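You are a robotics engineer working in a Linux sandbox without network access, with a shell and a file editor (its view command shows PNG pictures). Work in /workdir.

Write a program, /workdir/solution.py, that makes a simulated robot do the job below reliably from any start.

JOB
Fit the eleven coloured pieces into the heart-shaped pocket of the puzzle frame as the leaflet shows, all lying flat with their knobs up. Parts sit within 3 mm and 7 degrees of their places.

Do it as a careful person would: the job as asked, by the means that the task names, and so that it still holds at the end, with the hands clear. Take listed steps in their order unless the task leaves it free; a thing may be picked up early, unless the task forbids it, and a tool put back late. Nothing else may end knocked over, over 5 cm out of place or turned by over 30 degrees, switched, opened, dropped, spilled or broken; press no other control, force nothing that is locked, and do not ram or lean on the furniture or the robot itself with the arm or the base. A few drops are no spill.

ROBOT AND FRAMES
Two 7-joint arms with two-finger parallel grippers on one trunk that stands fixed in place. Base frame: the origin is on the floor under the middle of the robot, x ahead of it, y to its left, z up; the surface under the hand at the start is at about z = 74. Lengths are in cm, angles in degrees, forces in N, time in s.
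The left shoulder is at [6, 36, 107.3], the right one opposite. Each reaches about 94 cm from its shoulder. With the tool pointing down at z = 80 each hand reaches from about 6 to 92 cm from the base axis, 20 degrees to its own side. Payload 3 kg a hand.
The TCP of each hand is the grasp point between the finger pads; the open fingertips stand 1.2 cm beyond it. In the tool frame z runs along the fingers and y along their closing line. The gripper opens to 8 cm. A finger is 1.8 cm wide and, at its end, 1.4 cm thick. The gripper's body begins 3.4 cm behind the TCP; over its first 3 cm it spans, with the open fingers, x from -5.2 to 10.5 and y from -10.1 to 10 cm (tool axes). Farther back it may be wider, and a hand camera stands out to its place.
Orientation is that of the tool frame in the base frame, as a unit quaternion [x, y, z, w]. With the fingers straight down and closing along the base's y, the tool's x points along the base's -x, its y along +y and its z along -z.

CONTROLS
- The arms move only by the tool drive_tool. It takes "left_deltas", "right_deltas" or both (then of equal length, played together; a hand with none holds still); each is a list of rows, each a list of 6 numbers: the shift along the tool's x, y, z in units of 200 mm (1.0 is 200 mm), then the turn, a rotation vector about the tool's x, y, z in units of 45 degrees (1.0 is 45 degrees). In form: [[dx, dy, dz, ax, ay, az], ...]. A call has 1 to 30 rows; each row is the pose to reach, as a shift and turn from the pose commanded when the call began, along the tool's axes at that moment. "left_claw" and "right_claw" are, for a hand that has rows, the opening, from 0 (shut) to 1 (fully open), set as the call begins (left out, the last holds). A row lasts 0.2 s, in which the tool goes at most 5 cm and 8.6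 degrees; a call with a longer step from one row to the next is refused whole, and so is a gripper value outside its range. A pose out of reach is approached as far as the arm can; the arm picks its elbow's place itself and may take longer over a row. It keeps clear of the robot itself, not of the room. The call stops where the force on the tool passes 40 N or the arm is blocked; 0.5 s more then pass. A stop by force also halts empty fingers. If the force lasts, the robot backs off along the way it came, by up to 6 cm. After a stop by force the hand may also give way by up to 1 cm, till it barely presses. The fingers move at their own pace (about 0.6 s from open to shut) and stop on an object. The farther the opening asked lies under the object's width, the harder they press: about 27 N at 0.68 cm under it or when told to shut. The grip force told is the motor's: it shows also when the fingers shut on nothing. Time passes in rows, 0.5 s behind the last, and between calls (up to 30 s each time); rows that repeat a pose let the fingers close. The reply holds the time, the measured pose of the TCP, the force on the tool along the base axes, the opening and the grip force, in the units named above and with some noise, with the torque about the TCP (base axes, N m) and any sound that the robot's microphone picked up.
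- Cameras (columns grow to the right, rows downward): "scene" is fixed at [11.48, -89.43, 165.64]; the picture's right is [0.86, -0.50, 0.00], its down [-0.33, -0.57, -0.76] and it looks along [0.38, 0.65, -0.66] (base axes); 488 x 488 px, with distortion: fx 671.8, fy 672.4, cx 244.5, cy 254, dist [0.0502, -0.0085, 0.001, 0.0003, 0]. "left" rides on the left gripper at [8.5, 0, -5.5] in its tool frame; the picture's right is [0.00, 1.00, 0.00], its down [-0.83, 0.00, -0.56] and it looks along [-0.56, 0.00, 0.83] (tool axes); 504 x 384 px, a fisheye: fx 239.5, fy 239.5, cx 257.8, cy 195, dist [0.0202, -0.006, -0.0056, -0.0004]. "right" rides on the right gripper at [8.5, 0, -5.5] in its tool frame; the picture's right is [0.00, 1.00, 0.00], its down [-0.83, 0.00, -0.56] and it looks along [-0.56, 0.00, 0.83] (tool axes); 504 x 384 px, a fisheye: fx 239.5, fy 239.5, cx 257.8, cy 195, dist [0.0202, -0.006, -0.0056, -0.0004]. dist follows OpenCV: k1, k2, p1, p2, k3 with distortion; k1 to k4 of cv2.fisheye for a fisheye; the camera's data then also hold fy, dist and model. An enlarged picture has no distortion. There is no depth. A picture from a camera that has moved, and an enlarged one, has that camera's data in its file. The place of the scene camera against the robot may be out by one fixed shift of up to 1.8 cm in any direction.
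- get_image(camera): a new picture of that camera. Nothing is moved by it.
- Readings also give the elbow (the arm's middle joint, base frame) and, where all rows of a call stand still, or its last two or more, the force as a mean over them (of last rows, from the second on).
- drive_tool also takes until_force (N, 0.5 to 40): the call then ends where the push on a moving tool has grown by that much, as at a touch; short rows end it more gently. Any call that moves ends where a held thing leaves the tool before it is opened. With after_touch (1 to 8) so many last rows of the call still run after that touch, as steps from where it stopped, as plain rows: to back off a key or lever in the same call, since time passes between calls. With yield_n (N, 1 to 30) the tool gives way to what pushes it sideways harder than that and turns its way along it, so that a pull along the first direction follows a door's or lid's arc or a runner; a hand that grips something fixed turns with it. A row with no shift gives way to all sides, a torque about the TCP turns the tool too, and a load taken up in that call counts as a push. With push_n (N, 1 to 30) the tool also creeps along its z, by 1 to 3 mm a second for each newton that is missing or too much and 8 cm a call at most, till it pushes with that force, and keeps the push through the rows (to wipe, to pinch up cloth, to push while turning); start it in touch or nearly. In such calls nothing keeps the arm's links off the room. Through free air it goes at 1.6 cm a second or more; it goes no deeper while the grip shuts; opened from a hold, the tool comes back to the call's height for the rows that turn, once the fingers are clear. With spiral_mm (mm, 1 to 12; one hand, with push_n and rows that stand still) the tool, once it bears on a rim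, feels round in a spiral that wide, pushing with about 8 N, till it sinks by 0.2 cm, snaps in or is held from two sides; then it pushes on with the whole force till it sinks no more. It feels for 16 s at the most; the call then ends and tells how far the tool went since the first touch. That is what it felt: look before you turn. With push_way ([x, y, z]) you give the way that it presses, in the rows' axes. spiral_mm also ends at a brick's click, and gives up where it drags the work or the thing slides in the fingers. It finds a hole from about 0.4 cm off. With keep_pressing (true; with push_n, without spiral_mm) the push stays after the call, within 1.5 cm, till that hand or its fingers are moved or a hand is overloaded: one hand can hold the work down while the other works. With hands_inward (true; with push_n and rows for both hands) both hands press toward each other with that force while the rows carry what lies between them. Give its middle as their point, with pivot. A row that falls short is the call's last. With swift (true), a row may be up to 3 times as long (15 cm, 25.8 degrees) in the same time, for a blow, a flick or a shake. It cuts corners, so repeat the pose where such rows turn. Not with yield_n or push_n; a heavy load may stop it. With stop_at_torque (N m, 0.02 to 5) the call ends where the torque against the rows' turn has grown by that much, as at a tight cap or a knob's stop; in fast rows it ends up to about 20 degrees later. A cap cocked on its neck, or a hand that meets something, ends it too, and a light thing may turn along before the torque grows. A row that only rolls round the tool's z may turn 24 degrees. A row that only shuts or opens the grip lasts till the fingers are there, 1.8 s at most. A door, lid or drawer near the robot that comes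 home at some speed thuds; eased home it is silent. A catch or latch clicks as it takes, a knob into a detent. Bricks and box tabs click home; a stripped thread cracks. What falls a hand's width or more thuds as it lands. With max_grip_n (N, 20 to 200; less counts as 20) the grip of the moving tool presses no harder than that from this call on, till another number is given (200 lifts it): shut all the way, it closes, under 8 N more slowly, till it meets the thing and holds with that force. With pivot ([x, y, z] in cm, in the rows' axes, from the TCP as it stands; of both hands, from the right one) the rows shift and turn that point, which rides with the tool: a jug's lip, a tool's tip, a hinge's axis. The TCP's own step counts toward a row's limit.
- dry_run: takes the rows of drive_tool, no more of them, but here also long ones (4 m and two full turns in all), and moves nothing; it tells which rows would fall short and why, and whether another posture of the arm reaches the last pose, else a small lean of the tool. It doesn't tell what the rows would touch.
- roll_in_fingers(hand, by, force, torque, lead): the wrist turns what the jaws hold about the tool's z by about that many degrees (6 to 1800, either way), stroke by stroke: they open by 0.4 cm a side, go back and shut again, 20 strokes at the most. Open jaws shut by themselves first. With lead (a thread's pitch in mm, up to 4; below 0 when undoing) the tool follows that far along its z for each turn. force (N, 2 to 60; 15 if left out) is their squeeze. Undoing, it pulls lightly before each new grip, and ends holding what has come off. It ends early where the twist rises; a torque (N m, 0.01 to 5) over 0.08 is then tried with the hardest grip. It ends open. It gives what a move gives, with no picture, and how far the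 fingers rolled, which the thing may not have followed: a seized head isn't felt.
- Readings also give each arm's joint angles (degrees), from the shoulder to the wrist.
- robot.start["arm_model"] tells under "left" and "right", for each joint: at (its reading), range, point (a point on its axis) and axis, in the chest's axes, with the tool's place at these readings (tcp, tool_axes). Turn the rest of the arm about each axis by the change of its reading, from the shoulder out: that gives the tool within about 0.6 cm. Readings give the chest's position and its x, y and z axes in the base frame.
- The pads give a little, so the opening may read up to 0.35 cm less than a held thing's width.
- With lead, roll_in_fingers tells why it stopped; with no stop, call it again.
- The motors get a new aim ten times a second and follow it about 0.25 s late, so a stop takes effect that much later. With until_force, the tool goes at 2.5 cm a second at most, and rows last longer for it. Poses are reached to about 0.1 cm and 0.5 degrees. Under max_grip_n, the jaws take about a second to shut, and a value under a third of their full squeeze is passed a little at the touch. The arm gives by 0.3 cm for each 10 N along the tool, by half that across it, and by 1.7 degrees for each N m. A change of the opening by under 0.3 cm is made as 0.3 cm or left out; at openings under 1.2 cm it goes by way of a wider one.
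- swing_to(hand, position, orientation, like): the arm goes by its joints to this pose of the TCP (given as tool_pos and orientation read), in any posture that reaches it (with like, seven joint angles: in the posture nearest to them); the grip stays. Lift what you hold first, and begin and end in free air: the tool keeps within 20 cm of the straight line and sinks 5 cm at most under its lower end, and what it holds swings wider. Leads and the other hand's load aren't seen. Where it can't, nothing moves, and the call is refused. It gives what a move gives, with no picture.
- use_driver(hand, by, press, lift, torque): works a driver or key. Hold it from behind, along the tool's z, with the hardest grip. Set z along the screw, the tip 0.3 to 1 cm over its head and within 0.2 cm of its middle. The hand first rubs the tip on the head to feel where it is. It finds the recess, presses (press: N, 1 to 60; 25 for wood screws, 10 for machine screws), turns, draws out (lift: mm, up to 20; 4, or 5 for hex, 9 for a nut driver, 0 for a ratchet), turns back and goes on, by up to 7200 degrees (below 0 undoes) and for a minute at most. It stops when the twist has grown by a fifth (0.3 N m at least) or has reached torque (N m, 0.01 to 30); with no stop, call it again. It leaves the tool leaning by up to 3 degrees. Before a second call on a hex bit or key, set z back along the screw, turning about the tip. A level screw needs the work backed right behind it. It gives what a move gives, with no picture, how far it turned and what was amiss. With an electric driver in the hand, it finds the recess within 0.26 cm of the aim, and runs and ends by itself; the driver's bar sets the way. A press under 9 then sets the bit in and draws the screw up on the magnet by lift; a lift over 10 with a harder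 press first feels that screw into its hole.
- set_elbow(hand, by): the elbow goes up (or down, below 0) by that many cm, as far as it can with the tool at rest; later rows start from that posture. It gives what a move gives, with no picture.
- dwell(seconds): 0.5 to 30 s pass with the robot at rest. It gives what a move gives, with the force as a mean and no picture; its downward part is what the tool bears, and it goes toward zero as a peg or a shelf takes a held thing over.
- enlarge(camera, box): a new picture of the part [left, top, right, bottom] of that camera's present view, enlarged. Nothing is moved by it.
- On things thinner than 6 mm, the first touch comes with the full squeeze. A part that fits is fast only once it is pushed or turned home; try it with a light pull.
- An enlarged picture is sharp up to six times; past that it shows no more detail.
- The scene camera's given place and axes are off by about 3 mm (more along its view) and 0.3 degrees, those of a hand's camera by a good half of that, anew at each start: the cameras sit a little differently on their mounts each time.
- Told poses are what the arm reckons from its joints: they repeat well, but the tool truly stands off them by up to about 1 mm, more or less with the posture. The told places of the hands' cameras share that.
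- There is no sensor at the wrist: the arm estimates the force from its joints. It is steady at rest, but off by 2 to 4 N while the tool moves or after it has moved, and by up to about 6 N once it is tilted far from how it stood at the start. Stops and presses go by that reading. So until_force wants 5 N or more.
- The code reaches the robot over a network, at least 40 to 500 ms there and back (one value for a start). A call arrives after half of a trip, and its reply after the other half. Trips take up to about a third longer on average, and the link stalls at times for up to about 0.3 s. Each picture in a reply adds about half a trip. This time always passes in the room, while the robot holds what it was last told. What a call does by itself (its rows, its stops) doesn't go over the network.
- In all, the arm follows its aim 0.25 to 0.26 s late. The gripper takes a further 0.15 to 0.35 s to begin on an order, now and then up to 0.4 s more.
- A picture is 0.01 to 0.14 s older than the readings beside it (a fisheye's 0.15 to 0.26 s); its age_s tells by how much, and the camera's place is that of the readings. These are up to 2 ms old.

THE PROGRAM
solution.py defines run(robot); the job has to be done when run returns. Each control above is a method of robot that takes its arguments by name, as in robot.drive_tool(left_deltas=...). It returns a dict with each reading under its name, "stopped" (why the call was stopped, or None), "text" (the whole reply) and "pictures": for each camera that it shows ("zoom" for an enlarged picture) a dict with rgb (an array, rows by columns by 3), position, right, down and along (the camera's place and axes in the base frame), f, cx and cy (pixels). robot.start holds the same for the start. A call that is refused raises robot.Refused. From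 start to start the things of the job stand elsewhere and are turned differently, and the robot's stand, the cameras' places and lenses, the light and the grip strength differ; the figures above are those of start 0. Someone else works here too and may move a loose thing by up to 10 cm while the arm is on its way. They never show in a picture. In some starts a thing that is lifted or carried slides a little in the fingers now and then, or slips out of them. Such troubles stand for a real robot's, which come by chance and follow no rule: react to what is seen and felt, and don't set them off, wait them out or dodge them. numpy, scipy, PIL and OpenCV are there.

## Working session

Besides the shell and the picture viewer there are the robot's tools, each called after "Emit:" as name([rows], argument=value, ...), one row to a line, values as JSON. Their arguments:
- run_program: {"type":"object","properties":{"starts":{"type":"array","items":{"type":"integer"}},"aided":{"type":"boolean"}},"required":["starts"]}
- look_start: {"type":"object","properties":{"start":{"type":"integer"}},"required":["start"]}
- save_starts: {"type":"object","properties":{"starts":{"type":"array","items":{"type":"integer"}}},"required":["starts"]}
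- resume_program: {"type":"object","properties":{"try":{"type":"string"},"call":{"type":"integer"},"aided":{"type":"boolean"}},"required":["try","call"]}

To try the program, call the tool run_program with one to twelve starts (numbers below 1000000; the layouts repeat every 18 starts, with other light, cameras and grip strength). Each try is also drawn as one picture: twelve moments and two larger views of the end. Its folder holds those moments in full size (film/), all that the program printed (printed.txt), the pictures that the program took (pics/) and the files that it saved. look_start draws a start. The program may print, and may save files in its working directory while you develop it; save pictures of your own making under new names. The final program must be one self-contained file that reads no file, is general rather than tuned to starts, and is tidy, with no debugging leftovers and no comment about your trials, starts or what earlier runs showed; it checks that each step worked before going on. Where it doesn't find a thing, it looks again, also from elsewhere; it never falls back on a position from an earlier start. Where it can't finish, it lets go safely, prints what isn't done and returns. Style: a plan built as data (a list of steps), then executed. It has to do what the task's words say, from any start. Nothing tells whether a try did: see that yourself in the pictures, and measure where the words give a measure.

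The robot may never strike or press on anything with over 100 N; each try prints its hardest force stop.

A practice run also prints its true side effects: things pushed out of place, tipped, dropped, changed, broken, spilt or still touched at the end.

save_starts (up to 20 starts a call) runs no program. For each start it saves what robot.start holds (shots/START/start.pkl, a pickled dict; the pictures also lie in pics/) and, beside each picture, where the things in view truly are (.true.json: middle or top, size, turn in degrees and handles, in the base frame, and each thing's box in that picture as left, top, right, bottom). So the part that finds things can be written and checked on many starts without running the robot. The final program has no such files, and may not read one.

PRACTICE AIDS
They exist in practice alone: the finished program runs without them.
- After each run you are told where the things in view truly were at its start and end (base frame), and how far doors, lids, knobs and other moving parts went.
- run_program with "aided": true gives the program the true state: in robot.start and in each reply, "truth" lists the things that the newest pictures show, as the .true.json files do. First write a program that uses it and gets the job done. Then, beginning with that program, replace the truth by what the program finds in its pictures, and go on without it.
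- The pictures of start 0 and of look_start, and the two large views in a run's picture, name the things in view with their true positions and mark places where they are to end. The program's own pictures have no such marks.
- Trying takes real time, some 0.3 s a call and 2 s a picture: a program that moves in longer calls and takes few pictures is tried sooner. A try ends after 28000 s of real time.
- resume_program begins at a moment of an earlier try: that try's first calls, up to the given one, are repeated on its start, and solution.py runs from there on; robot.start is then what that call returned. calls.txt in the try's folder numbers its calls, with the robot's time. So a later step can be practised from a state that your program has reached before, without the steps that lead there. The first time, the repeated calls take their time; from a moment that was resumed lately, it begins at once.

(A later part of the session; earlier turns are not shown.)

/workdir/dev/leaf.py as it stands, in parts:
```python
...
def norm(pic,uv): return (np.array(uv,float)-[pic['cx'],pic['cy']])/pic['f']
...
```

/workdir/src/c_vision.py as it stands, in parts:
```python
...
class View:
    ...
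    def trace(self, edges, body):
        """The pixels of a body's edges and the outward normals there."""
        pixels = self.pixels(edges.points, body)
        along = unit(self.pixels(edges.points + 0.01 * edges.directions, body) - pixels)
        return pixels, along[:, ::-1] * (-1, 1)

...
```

Emit:
run_program(starts=[36,38,39,40,41,43,44,45,46,47,48,49])

```text
start 36: the program ran to its end; ended at 561 s after 387 calls; force stops 0; side effects: none; picture: runs/013_start36/film.png
truly, at the start (base frame, cm): puzzle frame middle [64.6, 5.7, 74.9], turned -95.0 degrees; puzzle piece middle [83.7, 21.2, 75.5], turned -160.0 degrees; puzzle piece middle [62.2, -15.5, 75.5], turned -19.0 degrees; puzzle piece middle [44.7, 11.5, 75.5], turned -172.0 degrees; puzzle piece middle [75.2, -14.9, 75.5], turned -150.0 degrees; puzzle piece middle [45.1, -16.7, 75.5], turned 58.0 degrees; puzzle piece middle [77.4, -25.2, 75.5], turned -84.0 degrees; puzzle piece middle [40.1, 27.8, 75.5], turned 147.0 degrees; puzzle piece middle [56.2, -31.3, 75.5], turned 75.0 degrees; puzzle piece middle [39.4, 19.3, 75.5], turned -161.0 degrees; puzzle piece middle [54.6, 38.2, 75.5], turned -162.0 degrees; puzzle piece middle [58.8, 26.7, 75.5], turned -81.0 degrees
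truly, at the end (base frame, cm): puzzle frame middle [64.6, 5.7, 74.9], turned -95.0 degrees; puzzle piece middle [70.2, 7.4, 76.6], turned -95.0 degrees; puzzle piece middle [69.4, 2.8, 76.6], turned -94.0 degrees; puzzle piece middle [70.7, 11.4, 76.6], turned -94.0 degrees; puzzle piece middle [68.8, -1.2, 76.6], turned -96.0 degrees; puzzle piece middle [66.4, 11.5, 76.6], turned -94.0 degrees; puzzle piece middle [65.6, 0.7, 76.6], turned -94.0 degrees; puzzle piece middle [66.4, 6.4, 76.6], turned -94.0 degrees; puzzle piece middle [63.1, 9.6, 76.6], turned -95.0 degrees; puzzle piece middle [61.8, 1.8, 76.6], turned -95.0 degrees; puzzle piece middle [62.9, 5.4, 76.6], turned -95.0 degrees; puzzle piece middle [59.3, 6.4, 76.6], turned -95.0 degrees
brown: 0.9 mm and 0.0 degrees off
blue: 1.0 mm and 0.1 degrees off
black: 0.6 mm and 0.2 degrees off
pink: 1.0 mm and 0.1 degrees off
orange: 0.9 mm and 0.5 degrees off
white: 0.5 mm and 0.4 degrees off
green: 0.9 mm and 0.1 degrees off
purple: 0.7 mm and 0.9 degrees off
teal: 1.0 mm and 1.0 degrees off
yellow: 1.0 mm and 0.7 degrees off
red: 0.4 mm and 0.2 degrees off
All eleven pieces lie in their places.
real 829 s, cpu 28 s {'clock': 561.4, 'n': 387, 'elbowleft': 37.1, 'lowleft': 112.5, 'elbowright': 37.2, 'lowright': 113.7, 'share': 0.9}

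start 38: the program ran to its end; ended at 496 s after 360 calls; force stops 0; side effects: none; picture: runs/013_start38/film.png
truly, at the start (base frame, cm): puzzle frame middle [72.9, -2.6, 74.9], turned -73.0 degrees; puzzle piece middle [70.3, 35.0, 75.5], turned -50.0 degrees; puzzle piece middle [73.9, -27.7, 75.5], turned -95.0 degrees; puzzle piece middle [58.0, 42.0, 75.5], turned 74.0 degrees; puzzle piece middle [45.5, -26.5, 75.5], turned 68.0 degrees; puzzle piece middle [78.7, -20.5, 75.5], turned -74.0 degrees; puzzle piece middle [76.3, -41.8, 75.5], turned 65.0 degrees; puzzle piece middle [68.1, 18.6, 75.5], turned -1.0 degrees; puzzle piece middle [53.7, -9.3, 75.5], turned -94.0 degrees; puzzle piece middle [47.3, 32.5, 75.5], turned -33.0 degrees; puzzle piece middle [72.6, 25.6, 75.5], turned 145.0 degrees; puzzle piece middle [86.4, 31.3, 75.5], turned 74.0 degrees
truly, at the end (base frame, cm): puzzle frame middle [72.9, -2.6, 74.9], turned -73.0 degrees; puzzle piece middle [77.6, 1.2, 76.6], turned -73.0 degrees; puzzle piece middle [78.5, -3.5, 76.6], turned -73.0 degrees; puzzle piece middle [76.6, 5.0, 76.6], turned -73.0 degrees; puzzle piece middle [79.4, -7.5, 76.6], turned -74.0 degrees; puzzle piece middle [72.5, 3.5, 76.6], turned -73.0 degrees; puzzle piece middle [75.6, -6.9, 76.6], turned -73.0 degrees; puzzle piece middle [74.3, -1.4, 76.6], turned -73.0 degrees; puzzle piece middle [70.1, 0.5, 76.6], turned -73.0 degrees; puzzle piece middle [71.7, -7.3, 76.6], turned -73.0 degrees; puzzle piece middle [71.5, -3.5, 76.6], turned -73.0 degrees; puzzle piece middle [67.7, -3.9, 76.6], turned -73.0 degrees
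brown: 1.0 mm and 0.0 degrees off
blue: 1.2 mm and 0.0 degrees off
black: 1.7 mm and 0.0 degrees off
pink: 1.4 mm and 0.1 degrees off
orange: 0.8 mm and 0.1 degrees off
white: 0.9 mm and 0.1 degrees off
green: 1.7 mm and 0.2 degrees off
purple: 0.8 mm and 1.0 degrees off
teal: 0.9 mm and 0.5 degrees off
yellow: 1.5 mm and 0.2 degrees off
red: 1.0 mm and 0.0 degrees off
All eleven pieces lie in their places.
real 779 s, cpu 26 s {'clock': 495.9, 'n': 360, 'elbowleft': 37.5, 'lowleft': 108.4, 'elbowright': 38.6, 'lowright': 108.5, 'share': 0.9}

start 39: the program ran to its end; ended at 706 s after 495 calls; force stops 0; side effects: none; picture: runs/013_start39/film.png
truly, at the start (base frame, cm): puzzle frame middle [65.6, 5.1, 74.9], turned -94.0 degrees; puzzle piece middle [72.6, 25.9, 75.5], turned -143.0 degrees; puzzle piece middle [59.3, -23.1, 75.5], turned 145.0 degrees; puzzle piece middle [44.5, 5.5, 75.5], turned 118.0 degrees; puzzle piece middle [48.7, -12.1, 75.5], turned -58.0 degrees; puzzle piece middle [85.1, -23.9, 75.5], turned -50.0 degrees; puzzle piece middle [45.6, -32.0, 75.5], turned 150.0 degrees; puzzle piece middle [86.3, 34.8, 75.5], turned 62.0 degrees; puzzle piece middle [74.0, -25.5, 75.5], turned 16.0 degrees; puzzle piece middle [48.1, 23.3, 75.5], turned 31.0 degrees; puzzle piece middle [61.8, 31.0, 75.5], turned -162.0 degrees; puzzle piece middle [75.1, 37.6, 75.5], turned -6.0 degrees
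truly, at the end (base frame, cm): puzzle frame middle [65.6, 5.1, 74.9], turned -94.0 degrees; puzzle piece middle [71.2, 6.9, 76.6], turned -94.0 degrees; puzzle piece middle [70.5, 2.3, 76.6], turned -95.0 degrees; puzzle piece middle [71.7, 10.9, 76.6], turned -94.0 degrees; puzzle piece middle [69.9, -1.7, 76.6], turned -95.0 degrees; puzzle piece middle [67.3, 10.9, 76.6], turned -94.0 degrees; puzzle piece middle [66.6, 0.0, 76.6], turned -94.0 degrees; puzzle piece middle [67.2, 5.7, 76.6], turned -95.0 degrees; puzzle piece middle [64.1, 9.0, 76.6], turned -94.0 degrees; puzzle piece middle [62.8, 1.2, 76.6], turned -94.0 degrees; puzzle piece middle [63.9, 4.7, 76.6], turned -95.0 degrees; puzzle piece middle [60.3, 5.7, 76.6], turned -94.0 degrees
fit brown: the left hand stopped short (stopped in row 15 (left hand): the held thing left the tool; the commanded pose is now the measured one)
fit blue: the right hand stopped short (stopped in row 8 (right hand): the held thing left the tool; the commanded pose is now the measured one)
fit blue: the right hand stopped short (stopped in row 5 (right hand): the held thing left the tool; the commanded pose is now the measured one)
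fit yellow: the right hand stopped short (stopped in row 8 (right hand): the held thing left the tool; the commanded pose is now the measured one)
fit red: the left hand stopped short (stopped in row 4 (left hand): the held thing left the tool; the commanded pose is now the measured one)
brown: 0.9 mm and 0.0 degrees off
blue: 1.0 mm and 0.2 degrees off
black: 1.3 mm and 0.2 degrees off
pink: 1.1 mm and 0.0 degrees off
orange: 1.7 mm and 0.5 degrees off
white: 1.8 mm and 0.5 degrees off
green: 0.7 mm and 0.4 degrees off
purple: 0.4 mm and 0.9 degrees off
teal: 2.0 mm and 0.5 degrees off
yellow: 1.7 mm and 0.3 degrees off
red: 0.7 mm and 0.5 degrees off
All eleven pieces lie in their places.
real 1038 s, cpu 56 s {'clock': 706.1, 'n': 495, 'elbowleft': 38.4, 'lowleft': 111.2, 'elbowright': 38.8, 'lowright': 110.6, 'share': 0.8}

start 40: the program ran to its end; ended at 493 s after 361 calls; force stops 0; side effects: none; picture: runs/013_start40/film.png
truly, at the start (base frame, cm): puzzle frame middle [69.5, -8.8, 74.9], turned -74.0 degrees; puzzle piece middle [73.7, 11.5, 75.5], turned 0.0 degrees; puzzle piece middle [75.4, -36.0, 75.5], turned 146.0 degrees; puzzle piece middle [61.7, 10.8, 75.5], turned 172.0 degrees; puzzle piece middle [63.0, -39.4, 75.5], turned -37.0 degrees; puzzle piece middle [48.5, -33.8, 75.5], turned 142.0 degrees; puzzle piece middle [47.2, -24.0, 75.5], turned 175.0 degrees; puzzle piece middle [50.1, 6.6, 75.5], turned -31.0 degrees; puzzle piece middle [60.4, -26.0, 75.5], turned 93.0 degrees; puzzle piece middle [51.7, 24.5, 75.5], turned -84.0 degrees; puzzle piece middle [80.4, 29.9, 75.5], turned 30.0 degrees; puzzle piece middle [47.4, 16.4, 75.5], turned -42.0 degrees
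truly, at the end (base frame, cm): puzzle frame middle [69.5, -8.8, 74.9], turned -74.0 degrees; puzzle piece middle [74.2, -5.1, 76.6], turned -73.0 degrees; puzzle piece middle [75.2, -9.7, 76.6], turned -73.0 degrees; puzzle piece middle [73.1, -1.2, 76.6], turned -73.0 degrees; puzzle piece middle [75.9, -13.6, 76.6], turned -74.0 degrees; puzzle piece middle [69.0, -2.7, 76.6], turned -73.0 degrees; puzzle piece middle [72.3, -13.2, 76.6], turned -73.0 degrees; puzzle piece middle [70.9, -7.7, 76.6], turned -74.0 degrees; puzzle piece middle [66.6, -5.7, 76.6], turned -73.0 degrees; puzzle piece middle [68.2, -13.4, 76.6], turned -73.0 degrees; puzzle piece middle [68.0, -9.7, 76.6], turned -73.0 degrees; puzzle piece middle [64.3, -10.1, 76.6], turned -74.0 degrees
brown: 0.8 mm and 0.0 degrees off
blue: 0.9 mm and 0.2 degrees off
black: 1.4 mm and 0.1 degrees off
pink: 1.1 mm and 0.2 degrees off
orange: 1.2 mm and 0.7 degrees off
white: 1.4 mm and 0.0 degrees off
green: 0.7 mm and 0.2 degrees off
purple: 0.5 mm and 0.7 degrees off
teal: 1.8 mm and 1.0 degrees off
yellow: 1.0 mm and 0.3 degrees off
red: 0.7 mm and 0.6 degrees off
All eleven pieces lie in their places.
real 756 s, cpu 27 s {'clock': 493.2, 'n': 361, 'elbowleft': 37.1, 'lowleft': 108.2, 'elbowright': 39.1, 'lowright': 115.1, 'share': 0.9}

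start 41: the program ran to its end; ended at 628 s after 389 calls; force stops 0; side effects: none; picture: runs/013_start41/film.png
truly, at the start (base frame, cm): puzzle frame middle [69.4, -8.6, 74.9], turned -91.0 degrees; puzzle piece middle [86.0, 17.5, 75.5], turned 61.0 degrees; puzzle piece middle [74.8, -50.7, 75.5], turned -123.0 degrees; puzzle piece middle [66.8, 31.5, 75.5], turned 83.0 degrees; puzzle piece middle [75.9, -38.5, 75.5], turned 120.0 degrees; puzzle piece middle [84.6, -31.0, 75.5], turned 11.0 degrees; puzzle piece middle [56.6, -31.0, 75.5], turned 40.0 degrees; puzzle piece middle [72.6, 12.3, 75.5], turned -134.0 degrees; puzzle piece middle [61.0, -41.3, 75.5], turned -61.0 degrees; puzzle piece middle [84.8, 4.1, 75.5], turned 176.0 degrees; puzzle piece middle [70.2, 23.2, 75.5], turned 88.0 degrees; puzzle piece middle [50.9, 7.5, 75.5], turned -113.0 degrees
truly, at the end (base frame, cm): puzzle frame middle [69.4, -8.6, 74.9], turned -91.0 degrees; puzzle piece middle [75.0, -6.5, 76.6], turned -91.0 degrees; puzzle piece middle [74.4, -11.1, 76.6], turned -91.0 degrees; puzzle piece middle [75.2, -2.5, 76.6], turned -90.0 degrees; puzzle piece middle [74.1, -15.2, 76.6], turned -92.0 degrees; puzzle piece middle [70.8, -2.7, 76.6], turned -90.0 degrees; puzzle piece middle [70.6, -13.5, 76.6], turned -91.0 degrees; puzzle piece middle [71.0, -7.9, 76.6], turned -91.0 degrees; puzzle piece middle [67.6, -4.8, 76.6], turned -91.0 degrees; puzzle piece middle [66.8, -12.7, 76.6], turned -91.0 degrees; puzzle piece middle [67.8, -9.0, 76.6], turned -91.0 degrees; puzzle piece middle [64.1, -8.3, 76.6], turned -91.0 degrees
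fit orange: the orange piece isn't where it was
brown: 0.8 mm and 0.1 degrees off
blue: 0.5 mm and 0.1 degrees off
black: 1.0 mm and 0.2 degrees off
pink: 1.1 mm and 0.3 degrees off
orange: 1.0 mm and 0.7 degrees off
white: 1.3 mm and 0.1 degrees off
green: 1.7 mm and 0.2 degrees off
purple: 0.5 mm and 0.8 degrees off
teal: 1.0 mm and 0.9 degrees off
yellow: 1.5 mm and 0.1 degrees off
red: 0.5 mm and 0.7 degrees off
All eleven pieces lie in their places.
real 977 s, cpu 39 s {'clock': 627.8, 'n': 389, 'elbowleft': 37.2, 'lowleft': 105.5, 'elbowright': 40.8, 'lowright': 108.8, 'share': 0.9}

start 43: the program ran to its end; ended at 664 s after 415 calls; force stops 0; side effects: none; picture: runs/013_start43/film.png
truly, at the start (base frame, cm): puzzle frame middle [71.4, 4.3, 74.9], turned -97.0 degrees; puzzle piece middle [74.8, 25.8, 75.5], turned 169.0 degrees; puzzle piece middle [70.9, -22.8, 75.5], turned 168.0 degrees; puzzle piece middle [43.4, 20.5, 75.5], turned 102.0 degrees; puzzle piece middle [75.6, -34.8, 75.5], turned 47.0 degrees; puzzle piece middle [53.8, -28.2, 75.5], turned 16.0 degrees; puzzle piece middle [59.8, -18.0, 75.5], turned -36.0 degrees; puzzle piece middle [94.2, 27.9, 75.5], turned -11.0 degrees; puzzle piece middle [51.5, 0.7, 75.5], turned 154.0 degrees; puzzle piece middle [81.8, 43.8, 75.5], turned 93.0 degrees; puzzle piece middle [55.9, 41.5, 75.5], turned -119.0 degrees; puzzle piece middle [59.7, 29.1, 75.5], turned -75.0 degrees
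truly, at the end (base frame, cm): puzzle frame middle [71.4, 4.3, 74.9], turned -97.0 degrees; puzzle piece middle [77.1, 5.9, 76.6], turned -97.0 degrees; puzzle piece middle [76.2, 1.2, 76.6], turned -97.0 degrees; puzzle piece middle [77.7, 9.8, 76.6], turned -96.0 degrees; puzzle piece middle [75.3, -2.7, 76.6], turned -97.0 degrees; puzzle piece middle [73.4, 10.0, 76.6], turned -96.0 degrees; puzzle piece middle [72.2, -0.9, 76.6], turned -97.0 degrees; puzzle piece middle [73.2, 4.8, 76.6], turned -97.0 degrees; puzzle piece middle [70.0, 8.3, 76.6], turned -97.0 degrees; puzzle piece middle [68.4, 0.5, 76.6], turned -97.0 degrees; puzzle piece middle [69.7, 4.1, 76.6], turned -97.0 degrees; puzzle piece middle [66.1, 5.1, 76.6], turned -97.0 degrees
fit pink: the left hand stopped short (stopped in row 5 (left hand): the held thing left the tool; the commanded pose is now the measured one)
brown: 0.9 mm and 0.1 degrees off
blue: 0.9 mm and 0.0 degrees off
black: 2.2 mm and 0.0 degrees off
pink: 1.1 mm and 0.0 degrees off
orange: 1.2 mm and 0.3 degrees off
white: 0.4 mm and 0.1 degrees off
green: 0.6 mm and 0.2 degrees off
purple: 0.8 mm and 0.9 degrees off
teal: 1.4 mm and 1.2 degrees off
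yellow: 1.2 mm and 0.2 degrees off
red: 0.6 mm and 0.4 degrees off
All eleven pieces lie in their places.
real 978 s, cpu 41 s {'clock': 663.7, 'n': 415, 'elbowleft': 41.5, 'lowleft': 101.6, 'elbowright': 37.1, 'lowright': 107.5, 'share': 0.9}

start 44: the program ran to its end; ended at 482 s after 368 calls; force stops 0; side effects: none; picture: runs/013_start44/film.png
truly, at the start (base frame, cm): puzzle frame middle [69.7, 2.0, 74.9], turned -104.0 degrees; puzzle piece middle [73.4, 24.8, 75.5], turned 169.0 degrees; puzzle piece middle [60.8, -21.2, 75.5], turned -97.0 degrees; puzzle piece middle [51.5, 21.3, 75.5], turned -35.0 degrees; puzzle piece middle [77.5, -16.4, 75.5], turned 25.0 degrees; puzzle piece middle [56.5, -29.0, 75.5], turned -50.0 degrees; puzzle piece middle [78.3, -25.8, 75.5], turned 51.0 degrees; puzzle piece middle [65.7, 37.2, 75.5], turned 42.0 degrees; puzzle piece middle [43.8, -26.8, 75.5], turned -47.0 degrees; puzzle piece middle [55.4, 39.1, 75.5], turned 57.0 degrees; puzzle piece middle [84.5, 38.3, 75.5], turned 8.0 degrees; puzzle piece middle [89.3, 24.1, 75.5], turned 144.0 degrees
truly, at the end (base frame, cm): puzzle frame middle [69.7, 2.0, 74.9], turned -104.0 degrees; puzzle piece middle [75.5, 2.8, 76.6], turned -104.0 degrees; puzzle piece middle [74.1, -1.6, 76.6], turned -104.0 degrees; puzzle piece middle [76.7, 6.8, 76.6], turned -103.0 degrees; puzzle piece middle [72.7, -5.4, 76.6], turned -105.0 degrees; puzzle piece middle [72.3, 7.5, 76.6], turned -104.0 degrees; puzzle piece middle [69.8, -3.1, 76.6], turned -103.0 degrees; puzzle piece middle [71.5, 2.4, 76.6], turned -104.0 degrees; puzzle piece middle [68.8, 6.1, 76.6], turned -104.0 degrees; puzzle piece middle [66.2, -1.3, 76.6],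 turned -104.0 degrees; puzzle piece middle [68.0, 2.0, 76.6], turned -104.0 degrees; puzzle piece middle [64.5, 3.6, 76.6], turned -104.0 degrees
brown: 0.8 mm and 0.0 degrees off
blue: 0.6 mm and 0.2 degrees off
black: 1.1 mm and 0.2 degrees off
pink: 1.1 mm and 0.3 degrees off
orange: 1.0 mm and 0.2 degrees off
white: 0.5 mm and 0.3 degrees off
green: 1.4 mm and 0.2 degrees off
purple: 0.9 mm and 1.3 degrees off
teal: 1.4 mm and 1.6 degrees off
yellow: 0.9 mm and 0.3 degrees off
red: 0.4 mm and 0.1 degrees off
All eleven pieces lie in their places.
real 795 s, cpu 24 s {'clock': 482.2, 'n': 368, 'elbowleft': 37.4, 'lowleft': 109.2, 'elbowright': 37.2, 'lowright': 108.3, 'share': 0.9}

start 45: the program ran to its end; ended at 516 s after 363 calls; force stops 0; side effects: none; picture: runs/013_start45/film.png
truly, at the start (base frame, cm): puzzle frame middle [62.3, -0.3, 74.9], turned 88.0 degrees; puzzle piece middle [84.1, 26.8, 75.5], turned -162.0 degrees; puzzle piece middle [79.6, -30.7, 75.5], turned -1.0 degrees; puzzle piece middle [59.9, 37.4, 75.5], turned 9.0 degrees; puzzle piece middle [66.7, -38.7, 75.5], turned -89.0 degrees; puzzle piece middle [78.7, -22.4, 75.5], turned -101.0 degrees; puzzle piece middle [42.9, -12.8, 75.5], turned 170.0 degrees; puzzle piece middle [42.6, 25.4, 75.5], turned 101.0 degrees; puzzle piece middle [57.5, -22.6, 75.5], turned -45.0 degrees; puzzle piece middle [79.6, 8.4, 75.5], turned 155.0 degrees; puzzle piece middle [58.7, 24.8, 75.5], turned 59.0 degrees; puzzle piece middle [71.6, 33.1, 75.5], turned 33.0 degrees
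truly, at the end (base frame, cm): puzzle frame middle [62.3, -0.3, 74.9], turned 88.0 degrees; puzzle piece middle [56.7, -2.4, 76.6], turned 88.0 degrees; puzzle piece middle [57.2, 2.3, 76.6], turned 88.0 degrees; puzzle piece middle [56.6, -6.4, 76.6], turned 89.0 degrees; puzzle piece middle [57.9, 6.3, 76.6], turned 88.0 degrees; puzzle piece middle [60.9, -6.1, 76.6], turned 89.0 degrees; puzzle piece middle [61.1, 4.7, 76.6], turned 89.0 degrees; puzzle piece middle [60.6, -1.0, 76.6], turned 89.0 degrees; puzzle piece middle [64.1, -4.1, 76.6], turned 88.0 degrees; puzzle piece middle [65.0, 3.8, 76.6], turned 88.0 degrees; puzzle piece middle [64.0, 0.1, 76.6], turned 89.0 degrees; puzzle piece middle [67.6, -0.7, 76.6], turned 88.0 degrees
brown: 0.9 mm and 0.6 degrees off
blue: 1.3 mm and 0.1 degrees off
black: 1.7 mm and 0.2 degrees off
pink: 1.2 mm and 0.2 degrees off
orange: 1.4 mm and 0.6 degrees off
white: 0.3 mm and 0.1 degrees off
green: 1.6 mm and 0.1 degrees off
purple: 1.4 mm and 0.8 degrees off
teal: 2.2 mm and 1.5 degrees off
yellow: 0.5 mm and 0.0 degrees off
red: 0.8 mm and 0.2 degrees off
All eleven pieces lie in their places.
real 794 s, cpu 26 s {'clock': 516.0, 'n': 363, 'elbowleft': 37.2, 'lowleft': 108.2, 'elbowright': 37.3, 'lowright': 116.5, 'share': 0.9}

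start 46: the program ran to its end; ended at 507 s after 361 calls; force stops 0; side effects: none; picture: runs/013_start46/film.png
truly, at the start (base frame, cm): puzzle frame middle [68.6, -2.6, 74.9], turned -179.0 degrees; puzzle piece middle [75.2, 17.5, 75.5], turned 143.0 degrees; puzzle piece middle [77.2, -39.0, 75.5], turned -126.0 degrees; puzzle piece middle [54.2, 12.5, 75.5], turned -77.0 degrees; puzzle piece middle [66.4, -22.0, 75.5], turned -143.0 degrees; puzzle piece middle [60.2, -34.5, 75.5], turned 63.0 degrees; puzzle piece middle [49.2, -50.8, 75.5], turned -4.0 degrees; puzzle piece middle [85.8, 10.5, 75.5], turned 178.0 degrees; puzzle piece middle [41.6, -31.5, 75.5], turned 175.0 degrees; puzzle piece middle [57.8, 26.9, 75.5], turned 92.0 degrees; puzzle piece middle [68.3, 25.3, 75.5], turned -1.0 degrees; puzzle piece middle [85.8, 18.5, 75.5], turned 51.0 degrees; leaflet middle [93.4, -20.1, 87.3], turned -87.0 degrees
truly, at the end (base frame, cm): puzzle frame middle [68.6, -2.6, 74.9], turned -179.0 degrees; puzzle piece middle [70.9, -8.0, 76.6], turned -179.0 degrees; puzzle piece middle [66.3, -7.8, 76.6], turned -179.0 degrees; puzzle piece middle [74.9, -8.2, 76.6], turned -179.0 degrees; puzzle piece middle [62.2, -7.5, 76.6], turned -180.0 degrees; puzzle piece middle [74.6, -3.9, 76.6], turned -179.0 degrees; puzzle piece middle [63.7, -4.0, 76.6], turned -179.0 degrees; puzzle piece middle [69.5, -4.3, 76.6], turned -179.0 degrees; puzzle piece middle [72.4, -0.8, 76.6], turned -179.0 degrees; puzzle piece middle [64.4, -0.1, 76.6], turned -179.0 degrees; puzzle piece middle [68.2, -1.0, 76.6], turned -179.0 degrees; puzzle piece middle [68.8, 2.7, 76.6], turned -179.0 degrees
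brown: 0.4 mm and 0.1 degrees off
blue: 0.5 mm and 0.0 degrees off
black: 0.8 mm and 0.1 degrees off
pink: 0.8 mm and 0.1 degrees off
orange: 0.4 mm and 0.0 degrees off
white: 0.9 mm and 0.4 degrees off
green: 1.4 mm and 0.1 degrees off
purple: 0.4 mm and 0.3 degrees off
teal: 0.7 mm and 0.3 degrees off
yellow: 0.6 mm and 0.3 degrees off
red: 0.0 mm and 0.0 degrees off
All eleven pieces lie in their places.
real 756 s, cpu 26 s {'clock': 507.4, 'n': 361, 'elbowleft': 37.2, 'lowleft': 106.3, 'elbowright': 41.3, 'lowright': 115.2, 'share': 0.8}

start 47: the program ran to its end; ended at 561 s after 376 calls; force stops 0; side effects: none; picture: runs/013_start47/film.png
truly, at the start (base frame, cm): puzzle frame middle [76.8, -2.5, 74.9], turned -93.0 degrees; puzzle piece middle [83.0, 22.0, 75.5], turned -118.0 degrees; puzzle piece middle [74.6, -36.9, 75.5], turned -150.0 degrees; puzzle piece middle [63.1, 14.7, 75.5], turned -178.0 degrees; puzzle piece middle [65.7, -20.5, 75.5], turned 42.0 degrees; puzzle piece middle [75.9, -25.0, 75.5], turned -103.0 degrees; puzzle piece middle [54.3, -14.2, 75.5], turned -150.0 degrees; puzzle piece middle [73.6, 23.1, 75.5], turned 163.0 degrees; puzzle piece middle [62.6, -31.7, 75.5], turned -40.0 degrees; puzzle piece middle [54.3, 18.5, 75.5], turned 74.0 degrees; puzzle piece middle [68.1, 34.6, 75.5], turned -42.0 degrees; puzzle piece middle [92.9, 35.6, 75.5], turned -166.0 degrees
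truly, at the end (base frame, cm): puzzle frame middle [76.8, -2.5, 74.9], turned -93.0 degrees; puzzle piece middle [82.5, -0.6, 76.6], turned -93.0 degrees; puzzle piece middle [81.8, -5.2, 76.6], turned -93.0 degrees; puzzle piece middle [82.9, 3.4, 76.6], turned -93.0 degrees; puzzle piece middle [81.2, -9.3, 76.6], turned -94.0 degrees; puzzle piece middle [78.5, 3.4, 76.6], turned -93.0 degrees; puzzle piece middle [78.0, -7.6, 76.6], turned -93.0 degrees; puzzle piece middle [78.5, -1.9, 76.6], turned -94.0 degrees; puzzle piece middle [75.2, 1.4, 76.6], turned -93.0 degrees; puzzle piece middle [74.2, -6.4, 76.6], turned -93.0 degrees; puzzle piece middle [75.2, -2.8, 76.6], turned -93.0 degrees; puzzle piece middle [71.5, -2.0, 76.6], turned -93.0 degrees
brown: 0.7 mm and 0.1 degrees off
blue: 0.7 mm and 0.1 degrees off
black: 1.8 mm and 3.2 degrees off
pink: 0.5 mm and 0.4 degrees off
orange: 0.5 mm and 0.3 degrees off
white: 1.1 mm and 0.4 degrees off
green: 0.4 mm and 0.1 degrees off
purple: 0.7 mm and 0.9 degrees off
teal: 1.1 mm and 0.5 degrees off
yellow: 1.3 mm and 0.3 degrees off
red: 0.5 mm and 0.5 degrees off
All eleven pieces lie in their places.
real 841 s, cpu 33 s {'clock': 561.3, 'n': 376, 'elbowleft': 40.8, 'lowleft': 104.5, 'elbowright': 38.0, 'lowright': 105.6, 'share': 0.9}

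start 48: the program ran to its end; ended at 508 s after 363 calls; force stops 0; side effects: none; picture: runs/013_start48/film.png
truly, at the start (base frame, cm): puzzle frame middle [68.2, -6.5, 74.9], turned -90.0 degrees; puzzle piece middle [73.9, 10.4, 75.5], turned -93.0 degrees; puzzle piece middle [74.8, -34.0, 75.5], turned -92.0 degrees; puzzle piece middle [79.2, 17.5, 75.5], turned 100.0 degrees; puzzle piece middle [77.8, -24.6, 75.5], turned -144.0 degrees; puzzle piece middle [83.2, -36.6, 75.5], turned 43.0 degrees; puzzle piece middle [58.4, -29.2, 75.5], turned 61.0 degrees; puzzle piece middle [62.7, 35.5, 75.5], turned -119.0 degrees; puzzle piece middle [75.4, -44.0, 75.5], turned -89.0 degrees; puzzle piece middle [56.3, 24.0, 75.5], turned -6.0 degrees; puzzle piece middle [51.0, 3.2, 75.5], turned -135.0 degrees; puzzle piece middle [89.7, 27.1, 75.5], turned -127.0 degrees
truly, at the end (base frame, cm): puzzle frame middle [68.2, -6.5, 74.9], turned -90.0 degrees; puzzle piece middle [73.7, -4.3, 76.6], turned -90.0 degrees; puzzle piece middle [73.2, -9.0, 76.6], turned -91.0 degrees; puzzle piece middle [73.8, -0.3, 76.6], turned -89.0 degrees; puzzle piece middle [72.9, -13.0, 76.6], turned -92.0 degrees; puzzle piece middle [69.5, -0.6, 76.6], turned -90.0 degrees; puzzle piece middle [69.5, -11.5, 76.6], turned -90.0 degrees; puzzle piece middle [69.8, -5.7, 76.6], turned -91.0 degrees; puzzle piece middle [66.3, -2.7, 76.6], turned -90.0 degrees; puzzle piece middle [65.7, -10.7, 76.6], turned -90.0 degrees; puzzle piece middle [66.6, -7.0, 76.6], turned -90.0 degrees; puzzle piece middle [62.8, -6.2, 76.6], turned -90.0 degrees
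brown: 0.7 mm and 0.0 degrees off
blue: 0.8 mm and 0.3 degrees off
black: 0.6 mm and 0.2 degrees off
pink: 0.8 mm and 0.1 degrees off
orange: 1.1 mm and 0.2 degrees off
white: 1.1 mm and 0.6 degrees off
green: 1.2 mm and 0.5 degrees off
purple: 0.6 mm and 1.2 degrees off
teal: 1.4 mm and 1.4 degrees off
yellow: 1.4 mm and 0.6 degrees off
red: 0.6 mm and 0.4 degrees off
All eleven pieces lie in their places.
real 776 s, cpu 25 s {'clock': 508.0, 'n': 363, 'elbowleft': 37.3, 'lowleft': 108.2, 'elbowright': 38.5, 'lowright': 112.8, 'share': 0.9}

start 49: the program ran to its end; ended at 553 s after 369 calls; force stops 0; side effects: none; picture: runs/013_start49/film.png
truly, at the start (base frame, cm): puzzle frame middle [75.3, 6.2, 74.9], turned -88.0 degrees; puzzle piece middle [73.6, 40.1, 75.5], turned 27.0 degrees; puzzle piece middle [87.4, -11.6, 75.5], turned 11.0 degrees; puzzle piece middle [53.4, 15.5, 75.5], turned -175.0 degrees; puzzle piece middle [75.2, -12.6, 75.5], turned -112.0 degrees; puzzle piece middle [74.4, -29.1, 75.5], turned -119.0 degrees; puzzle piece middle [50.5, -29.6, 75.5], turned -32.0 degrees; puzzle piece middle [75.1, 32.2, 75.5], turned -9.0 degrees; puzzle piece middle [51.8, -10.4, 75.5], turned -115.0 degrees; puzzle piece middle [71.5, 24.2, 75.5], turned -126.0 degrees; puzzle piece middle [81.3, 45.0, 75.5], turned -25.0 degrees; puzzle piece middle [61.2, 40.5, 75.5], turned -59.0 degrees
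truly, at the end (base frame, cm): puzzle frame middle [75.3, 6.2, 74.9], turned -88.0 degrees; puzzle piece middle [80.7, 8.6, 76.6], turned -88.0 degrees; puzzle piece middle [80.6, 4.0, 76.6], turned -88.0 degrees; puzzle piece middle [80.7, 12.6, 76.6], turned -87.0 degrees; puzzle piece middle [80.3, 0.0, 76.6], turned -87.0 degrees; puzzle piece middle [76.4, 12.2, 76.6], turned -88.0 degrees; puzzle piece middle [77.0, 1.2, 76.6], turned -87.0 degrees; puzzle piece middle [76.8, 7.0, 76.6], turned -87.0 degrees; puzzle piece middle [73.3, 9.9, 76.6], turned -87.0 degrees; puzzle piece middle [72.9, 1.9, 76.6], turned -88.0 degrees; puzzle piece middle [73.6, 5.6, 76.6], turned -88.0 degrees; puzzle piece middle [69.9, 6.2, 76.6], turned -88.0 degrees
brown: 0.6 mm and 0.1 degrees off
blue: 0.2 mm and 0.4 degrees off
black: 1.7 mm and 0.5 degrees off
pink: 0.4 mm and 0.2 degrees off
orange: 0.6 mm and 0.2 degrees off
white: 1.5 mm and 0.5 degrees off
green: 0.6 mm and 0.4 degrees off
purple: 0.6 mm and 0.1 degrees off
teal: 0.9 mm and 0.8 degrees off
yellow: 0.6 mm and 0.2 degrees off
red: 0.8 mm and 0.1 degrees off
All eleven pieces lie in their places.
real 828 s, cpu 32 s {'clock': 552.6, 'n': 369, 'elbowleft': 38.7, 'lowleft': 107.8, 'elbowright': 37.1, 'lowright': 106.7, 'share': 0.8}
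```

```bash
cd /workdir/runs; ls 013_start39 | head -20; grep -h -E "SLIP|False" 013_*/trace.txt | cut -c1-130; for s in 39 43 41; do echo; grep -v steer 013_start$s/trace.txt | grep -v -E "inspect_pocket|ways_in|lower_in|inspect_grip" | grep -A3 -B1 -E "MISHAP" | grep -v STOP | cut -c1-130; done
```

```text
calls.txt
film
film.png
log.pkl
pics
printed.txt
solution.py
trace.txt
 218.1 #150 inspect_grip pink change [-0.12  0.03  0.14 -0.46] lean 0.2 share 0.98 SLIP
 155.7 #107 inspect_grip black change [-0.01 -0.02 -0.19 -7.91] lean 0.1 share 0.99 SLIP
 334.1 #248 lower_in purple (0, 0, 0) False
 248.8 #159 inspect_grip pink change [-0.03  0.01 -0.59 -4.8 ] lean 0.2 share 0.99 SLIP
 472.5 #295 inspect_grip purple change [-0.04  0.1  -0.05 -1.97] lean 0.2 share 0.64 SLIP
 526.1 #328 inspect_grip teal change [ 0.   -0.02 -0.51 -0.83] lean 0.6 share 0.93 SLIP
 617.8 #388 inspect_grip red change [ 0.   -0.   -0.23 -3.13] lean 0.0 share 0.69 SLIP
 192.5 #132 inspect_grip pink change [ 0.1  -0.07  0.12 -0.01] lean 0.8 share 0.98 SLIP
 359.1 #248 inspect_grip purple change [0.01 0.07 0.09 0.16] lean 0.7 share 0.91 SLIP
 342.3 #246 inspect_grip purple change [ 0.   -0.02 -0.26  3.3 ] lean 0.0 share 0.93 SLIP
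 188.3 #130 inspect_grip pink change [-0.11  0.03  0.13 -0.45] lean 0.1 share 0.57 SLIP

  76.6 #51 MISHAP the left hand stopped short (stopped in row 15 (left hand): the held thing left the tool; the commanded pose is 
  98.5 #63 identify_fallen brown [63.33  5.56] (array([ 63.29,   5.79,  75.09, -91.88]), 'lean 0.3') [1. 1. 1. 1. 1. 1. 1. 1.]
  98.5 #63 survey [ 65.61   5.18  73.94 -94.47] [85.    4.5  73.94 -2.  ] [-49.33  52.25] blu(74 -25 16) bla(62 31 -162) pin(48 24
 113.3 #66 choose_grasp brown right 0.0 [63.29  5.79 77.74 -1.88 -0.  ] [60.69  5.78 77.69 -4.47 -0.  ]
--
 158.6 #102 MISHAP the right hand stopped short (stopped in row 8 (right hand): the held thing left the tool; the commanded pose i
 166.8 #110 survey [ 65.61   5.2   73.94 -94.48] [85.    4.5  73.94 -2.  ] [-49.33  52.25] blu(70 -13 -18) bla(62 31 -162) pin(48 
 184.2 #120 choose_grasp blue right 0.0 [ 70.42 -13.38  76.59 167.18  -0.  ] [64.23  8.56 77.71 90.73 -0.  ]
 187.2 #122 identify blue [ 70.43 -13.48  74.01 -17.88] 0.98
 194.9 #127 MISHAP the right hand stopped short (stopped in row 5 (right hand): the held thing left the tool; the commanded pose i
 206.7 #136 survey [ 65.62   5.2   73.94 -94.47] [85.    4.5  73.94 -2.  ] [-49.33  52.25] blu(71 -13 -25) bla(62 31 -162) pin(48 
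 224.2 #146 choose_grasp blue right 0.0 [ 70.51 -13.46  76.59 130.3   -0.  ] [64.26  8.55 77.69 60.7  -0.  ]
 227.7 #148 identify blue [ 70.48 -13.48  74.01 -24.75] 0.95
--
 544.3 #383 MISHAP the right hand stopped short (stopped in row 8 (right hand): the held thing left the tool; the commanded pose i
 552.5 #391 survey [ 65.61   5.19  73.94 -94.49] [85.    4.5  73.94 -3.  ] [-49.33  52.25] yel(63 -15 -174) red(73 27 -143)
 577.6 #403 choose_grasp yellow left 0.0 [ 62.81 -14.85  76.59 -44.09  -0.  ] [70.79  2.28 77.77 35.77 -0.  ]
 581.3 #405 identify yellow [  62.86  -14.72   73.98 -174.36] 0.95
--
 627.1 #441 MISHAP the left hand stopped short (stopped in row 4 (left hand): the held thing left the tool; the commanded pose is 
 635.5 #449 survey [ 65.57   5.15  73.94 -94.47] [85.    4.5  73.94 -2.  ] [-49.33  52.25] red(72 25 -143)
 653.2 #459 choose_grasp red left 0.0 [  72.4    24.89   76.59 -167.86   -0.  ] [  71.19    7.13   77.65 -119.5    -0.  ]
 656.6 #461 identify red [  72.5    24.89   73.97 -143.  ] 1.0

 196.8 #130 MISHAP the left hand stopped short (stopped in row 5 (left hand): the held thing left the tool; the commanded pose is 
 205.8 #138 survey [ 71.6    4.27  73.93 -96.59] [87.   -2.25 73.93  3.  ] [-52.    60.08] pin(81 41 67) ora(54 -28 16) whi(94 28 
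 226.8 #147 choose_grasp pink left 0.0 [80.61 40.94 76.58 72.27 -0.  ] [ 69.11   0.95  77.65 -91.56  -0.  ]
 232.8 #150 identify pink [80.62 41.02 73.9  67.16] 0.99

 232.0 #152 identify orange None 0.11
 232.0 #152 MISHAP the orange piece isn't where it was
 242.1 #159 survey [ 69.38  -8.7   73.93 -90.94] [ 91.75 -10.75  73.93   1.  ] [-67.89  48.64] ora(87 -37 -7) whi(72 12 -133) gre(
 263.4 #168 choose_grasp orange right 0.0 [ 87.36 -36.87  76.7  168.18   8.  ] [71.3  -2.72 77.74 84.13  8.  ]
 270.3 #170 identify orange [ 87.36 -36.92  74.    -6.86] 0.95
```

```bash
cd /workdir/dev; cat > st.py <<'E'
import re,glob,sys,numpy as np
np.set_printoptions(suppress=True,precision=1,linewidth=200)
fin={};room={};sh={};first={};seat={}
for f in sorted(sum([glob.glob(f'/workdir/runs/{r}_*/trace.txt') for r in sys.argv[1:]],[])):
    T=open(f).read().split('\n'); P=[l for l in T if 'inspect_pocket' in l]
    parse=lambda l:{m[0]:np.array([float(x) for x in m[1:]]) for m in re.findall(r'(\w{3})\(([-\d.]+) ([-\d.]+) ([-\d.]+)\|(\d+)\)',l)}
    a,b=parse(P[-1]),parse(P[-2])
    for n in a:
        if n in b: fin.setdefault(n,[]).append((a[n]+b[n])/2); sh.setdefault(n,[]).append(sorted([a[n][3],b[n][3]]))
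    seen=set()
    for l in P:
        for n,v in parse(l).items():
            if n not in seen: seen.add(n); first.setdefault(n,[]).append(v)
    for l in T:
        m=re.search(r'ways_in (\w{3}).*\[(.*)\] room ([-\d.]+)',l)
        if m: room.setdefault(m[1],[]).append(float(m[3])); seat.setdefault(m[1],[]).append(np.array(m[2].split(),float))
for n in fin:
    F=np.array(fin[n]); d=np.linalg.norm(F[:,:2],axis=1); S=np.array(sh[n])
    print(n,'seat',np.mean(seat[n],0),'first',np.mean(first[n],0)[:3],'final',F.mean(0)[:3],'sd',F.std(0)[:3],'max %.1f'%d.max(),'room',np.percentile(room[n],[0,50]),'share first min %d'%np.min(first[n],0)[3],'review min',S.min(0))
E
python3 st.py 013; grep -B16 -A16 "lower_in purple (0, 0, 0) False" ../runs/013_*/trace.txt | cut -d/ -f3- | cut -c1-140
```

```text
bro seat [ 0.  -0.6  0. ] first [ 0.  -0.5 -0. ] final [-0.2 -0.7 -0.1] sd [0.3 0.2 0.2] max 1.0 room [1.6 1.6] share first min 80 review min [61. 88.]
blu seat [ 0.2 -0.8  0. ] first [ 0.4 -0.7  0.1] final [ 0.  -0.7  0.1] sd [0.3 0.3 0.2] max 1.2 room [1.6 1.6] share first min 77 review min [72. 80.]
bla seat [-0.  -1.1  0. ] first [-0.2 -1.2  0.1] final [-0.2 -1.2  0.3] sd [0.6 0.5 0.9] max 2.2 room [1.6 1.6] share first min 72 review min [61. 70.]
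pin seat [-0.2 -0.8  0. ] first [-0.3 -0.8 -0. ] final [-0.4 -0.8  0. ] sd [0.3 0.3 0.2] max 1.4 room [0.8 1.5] share first min 89 review min [89. 92.]
ora seat [ 0.4 -1.   0. ] first [ 0.6 -0.9 -0.1] final [ 0.2 -0.9  0.3] sd [0.3 0.3 0.3] max 1.7 room [1.6 1.6] share first min 79 review min [71. 84.]
whi seat [ 0.1 -0.6 -0.1] first [ 0.3 -0.7 -0.1] final [ 0.  -0.8  0. ] sd [0.5 0.5 0.3] max 1.8 room [1.6 1.6] share first min 82 review min [82. 83.]
gre seat [-0.1 -0.7  0.5] first [-0.2 -0.4  0.4] final [-0.4 -0.8 -0. ] sd [0.5 0.6 0.3] max 1.8 room [0.5 0.8] share first min 80 review min [73. 82.]
pur seat [ 0.6 -0.4 -0.6] first [ 0.3 -0.5 -0.7] final [ 0.4 -0.2 -0.7] sd [0.4 0.5 0.5] max 1.4 room [-0.7  0.7] share first min 89 review min [82. 92.]
tea seat [-0.1 -1.   0.5] first [-0.3 -1.3  0.6] final [-0.5 -1.1  0.9] sd [0.3 0.5 0.4] max 2.2 room [0.5 0.7] share first min 81 review min [81. 84.]
yel seat [-0.  -0.9  0. ] first [ 0.1 -0.9  0.1] final [ 0.2 -0.9  0. ] sd [0.4 0.6 0.3] max 1.7 room [0.1 0.6] share first min 82 review min [93. 94.]
red seat [0.1 0.  0. ] first [-0.1  0.2  0.1] final [-0.2  0.3  0.3] sd [0.4 0.4 0.3] max 1.0 room [0.1 0.5] share first min 79 review min [71. 88.]
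013_start40/trace.txt- 304.0 #225 lower_in green (0, 0, 0) True
013_start40/trace.txt- 307.1 #228 inspect_pocket [ 69.49  -8.84  74.06 -73.79] bro(0.0 -0.9 -0.1|83) blu(-0.3 -0.5 0.0|92) bla(-0.9 -0.8 -0.
013_start40/trace.txt- 307.1 #229 choose_grasp purple right 0.0 [ 62.81 -39.4   76.66  62.65  -0.  ] [ 75.89 -13.68  77.81  26.21  -0.  ]
013_start40/trace.txt- 311.3 #231 identify purple [ 63.   -39.37  74.06 -37.53] 0.98
013_start40/trace.txt- 319.6 #236 pick purple purple 1.22 0.94 [-0.08  0.02  0.14] [-9.8, 26.5, 6.1, 122.5, -5.4, 31.3, -62.3]
013_start40/trace.txt- 322.4 #239 inspect_grip purple change [ 0.   -0.01  0.   -0.06] lean 0.0 share 0.94 
013_start40/trace.txt- 322.4 #240 inspect_pocket [ 69.52  -8.81  74.07 -73.71] bro(-0.3 -0.7 1.0|97) blu(-0.3 -0.5 0.0|0) bla(-1.1 -0.8 -0.1
013_start40/trace.txt- 322.4 #240 ways_in purple [1.  0.6 0.5] [1.  0.6 0.5] room -0.70
013_start40/trace.txt- 325.1 #241 steer h 1.90 [ 0.07 -0.79 -0.12 -0.04] [0.6, 1.3, -1.1]
013_start40/trace.txt- 325.1 #242 inspect_grip purple change [ 0.   -0.    0.    0.05] lean 0.0 share 0.95 
013_start40/trace.txt- 326.8 #243 steer h 1.60 [-0.17 -0.81 -0.18  0.01] [0.2, 1.2, -0.4]
013_start40/trace.txt- 328.3 #244 steer h 1.35 [0.33 0.09 0.32 0.01] [1.0, 0.6, 0.0]
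013_start40/trace.txt- 329.7 #245 steer h 1.05 [ 0.33  0.19 -0.28  0.01] [1.0, 0.2, 0.1]
013_start40/trace.txt- 331.2 #246 steer h 0.80 [-0.27 -0.61  0.12  0.01] [0.6, 0.5, -0.7]
013_start40/trace.txt- 332.6 #247 steer h 0.55 [-0.27  0.79  0.52  0.01] [0.1, 2.2, 0.7]
013_start40/trace.txt- 334.1 #248 steer h 0.35 [-0.07  0.89  2.42  0.01] [-1.2, 4.1, 3.3]
013_start40/trace.txt: 334.1 #248 lower_in purple (0, 0, 0) False
013_start40/trace.txt- 335.7 #250 inspect_grip purple change [-0.   -0.    0.   -0.06] lean 0.0 share 0.95 
013_start40/trace.txt- 335.7 #251 inspect_pocket [ 69.51  -8.8   74.06 -73.7 ] bro(-0.3 -0.7 1.1|100) blu(-0.3 -0.5 0.0|0) bla(-2.3 -1.3 -0.
013_start40/trace.txt- 335.7 #251 ways_in purple [0.6 0.2 0.5] [0.6 0.2 0.5] room -0.26
013_start40/trace.txt- 338.5 #252 steer h 1.90 [ 0.68 -0.73 -0.13 -0.05] [0.9, 1.7, -1.0]
013_start40/trace.txt- 338.5 #253 inspect_grip purple change [-0.   -0.    0.    0.01] lean 0.0 share 0.97 
013_start40/trace.txt- 340.2 #254 steer h 1.60 [ 0.47 -0.42 -0.02 -0.04] [-0.2, 0.7, -1.7]
013_start40/trace.txt- 341.6 #255 steer h 1.35 [ 0.26 -0.46  0.28 -0.04] [0.2, 0.7, -1.8]
013_start40/trace.txt- 343.1 #256 steer h 1.35 [ 0.26 -0.46  0.38 -0.04] [0.2, 0.8, -1.8]
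013_start40/trace.txt- 344.5 #257 steer h 1.35 [-0.74  0.54  0.18 -0.04] [1.1, 1.2, -1.5]
013_start40/trace.txt- 346.0 #258 steer h 1.35 [-0.04 -0.26 -0.22 -0.04] [1.0, 1.1, -1.4]
013_start40/trace.txt- 347.4 #259 steer h 1.05 [-0.04 -0.26  0.08 -0.04] [0.8, 1.5, -1.1]
013_start40/trace.txt- 348.9 #260 steer h 0.80 [ 0.16 -0.36 -0.02 -0.04] [0.4, 1.0, -1.4]
013_start40/trace.txt- 350.3 #261 steer h 0.55 [-0.64  0.44  0.38 -0.04] [0.5, 0.7, -0.8]
013_start40/trace.txt- 351.8 #262 steer h 0.35 [ 0.41  0.85 -0.42 -0.15] [0.1, 2.4, -2.4]
013_start40/trace.txt- 351.8 #263 inspect_grip purple change [-0.    0.   -0.   -0.01] lean 0.0 share 0.99 
013_start40/trace.txt- 353.5 #264 steer h 0.15 [0.11 0.93 1.27 0.28] [0.8, 3.5, -1.8]
```

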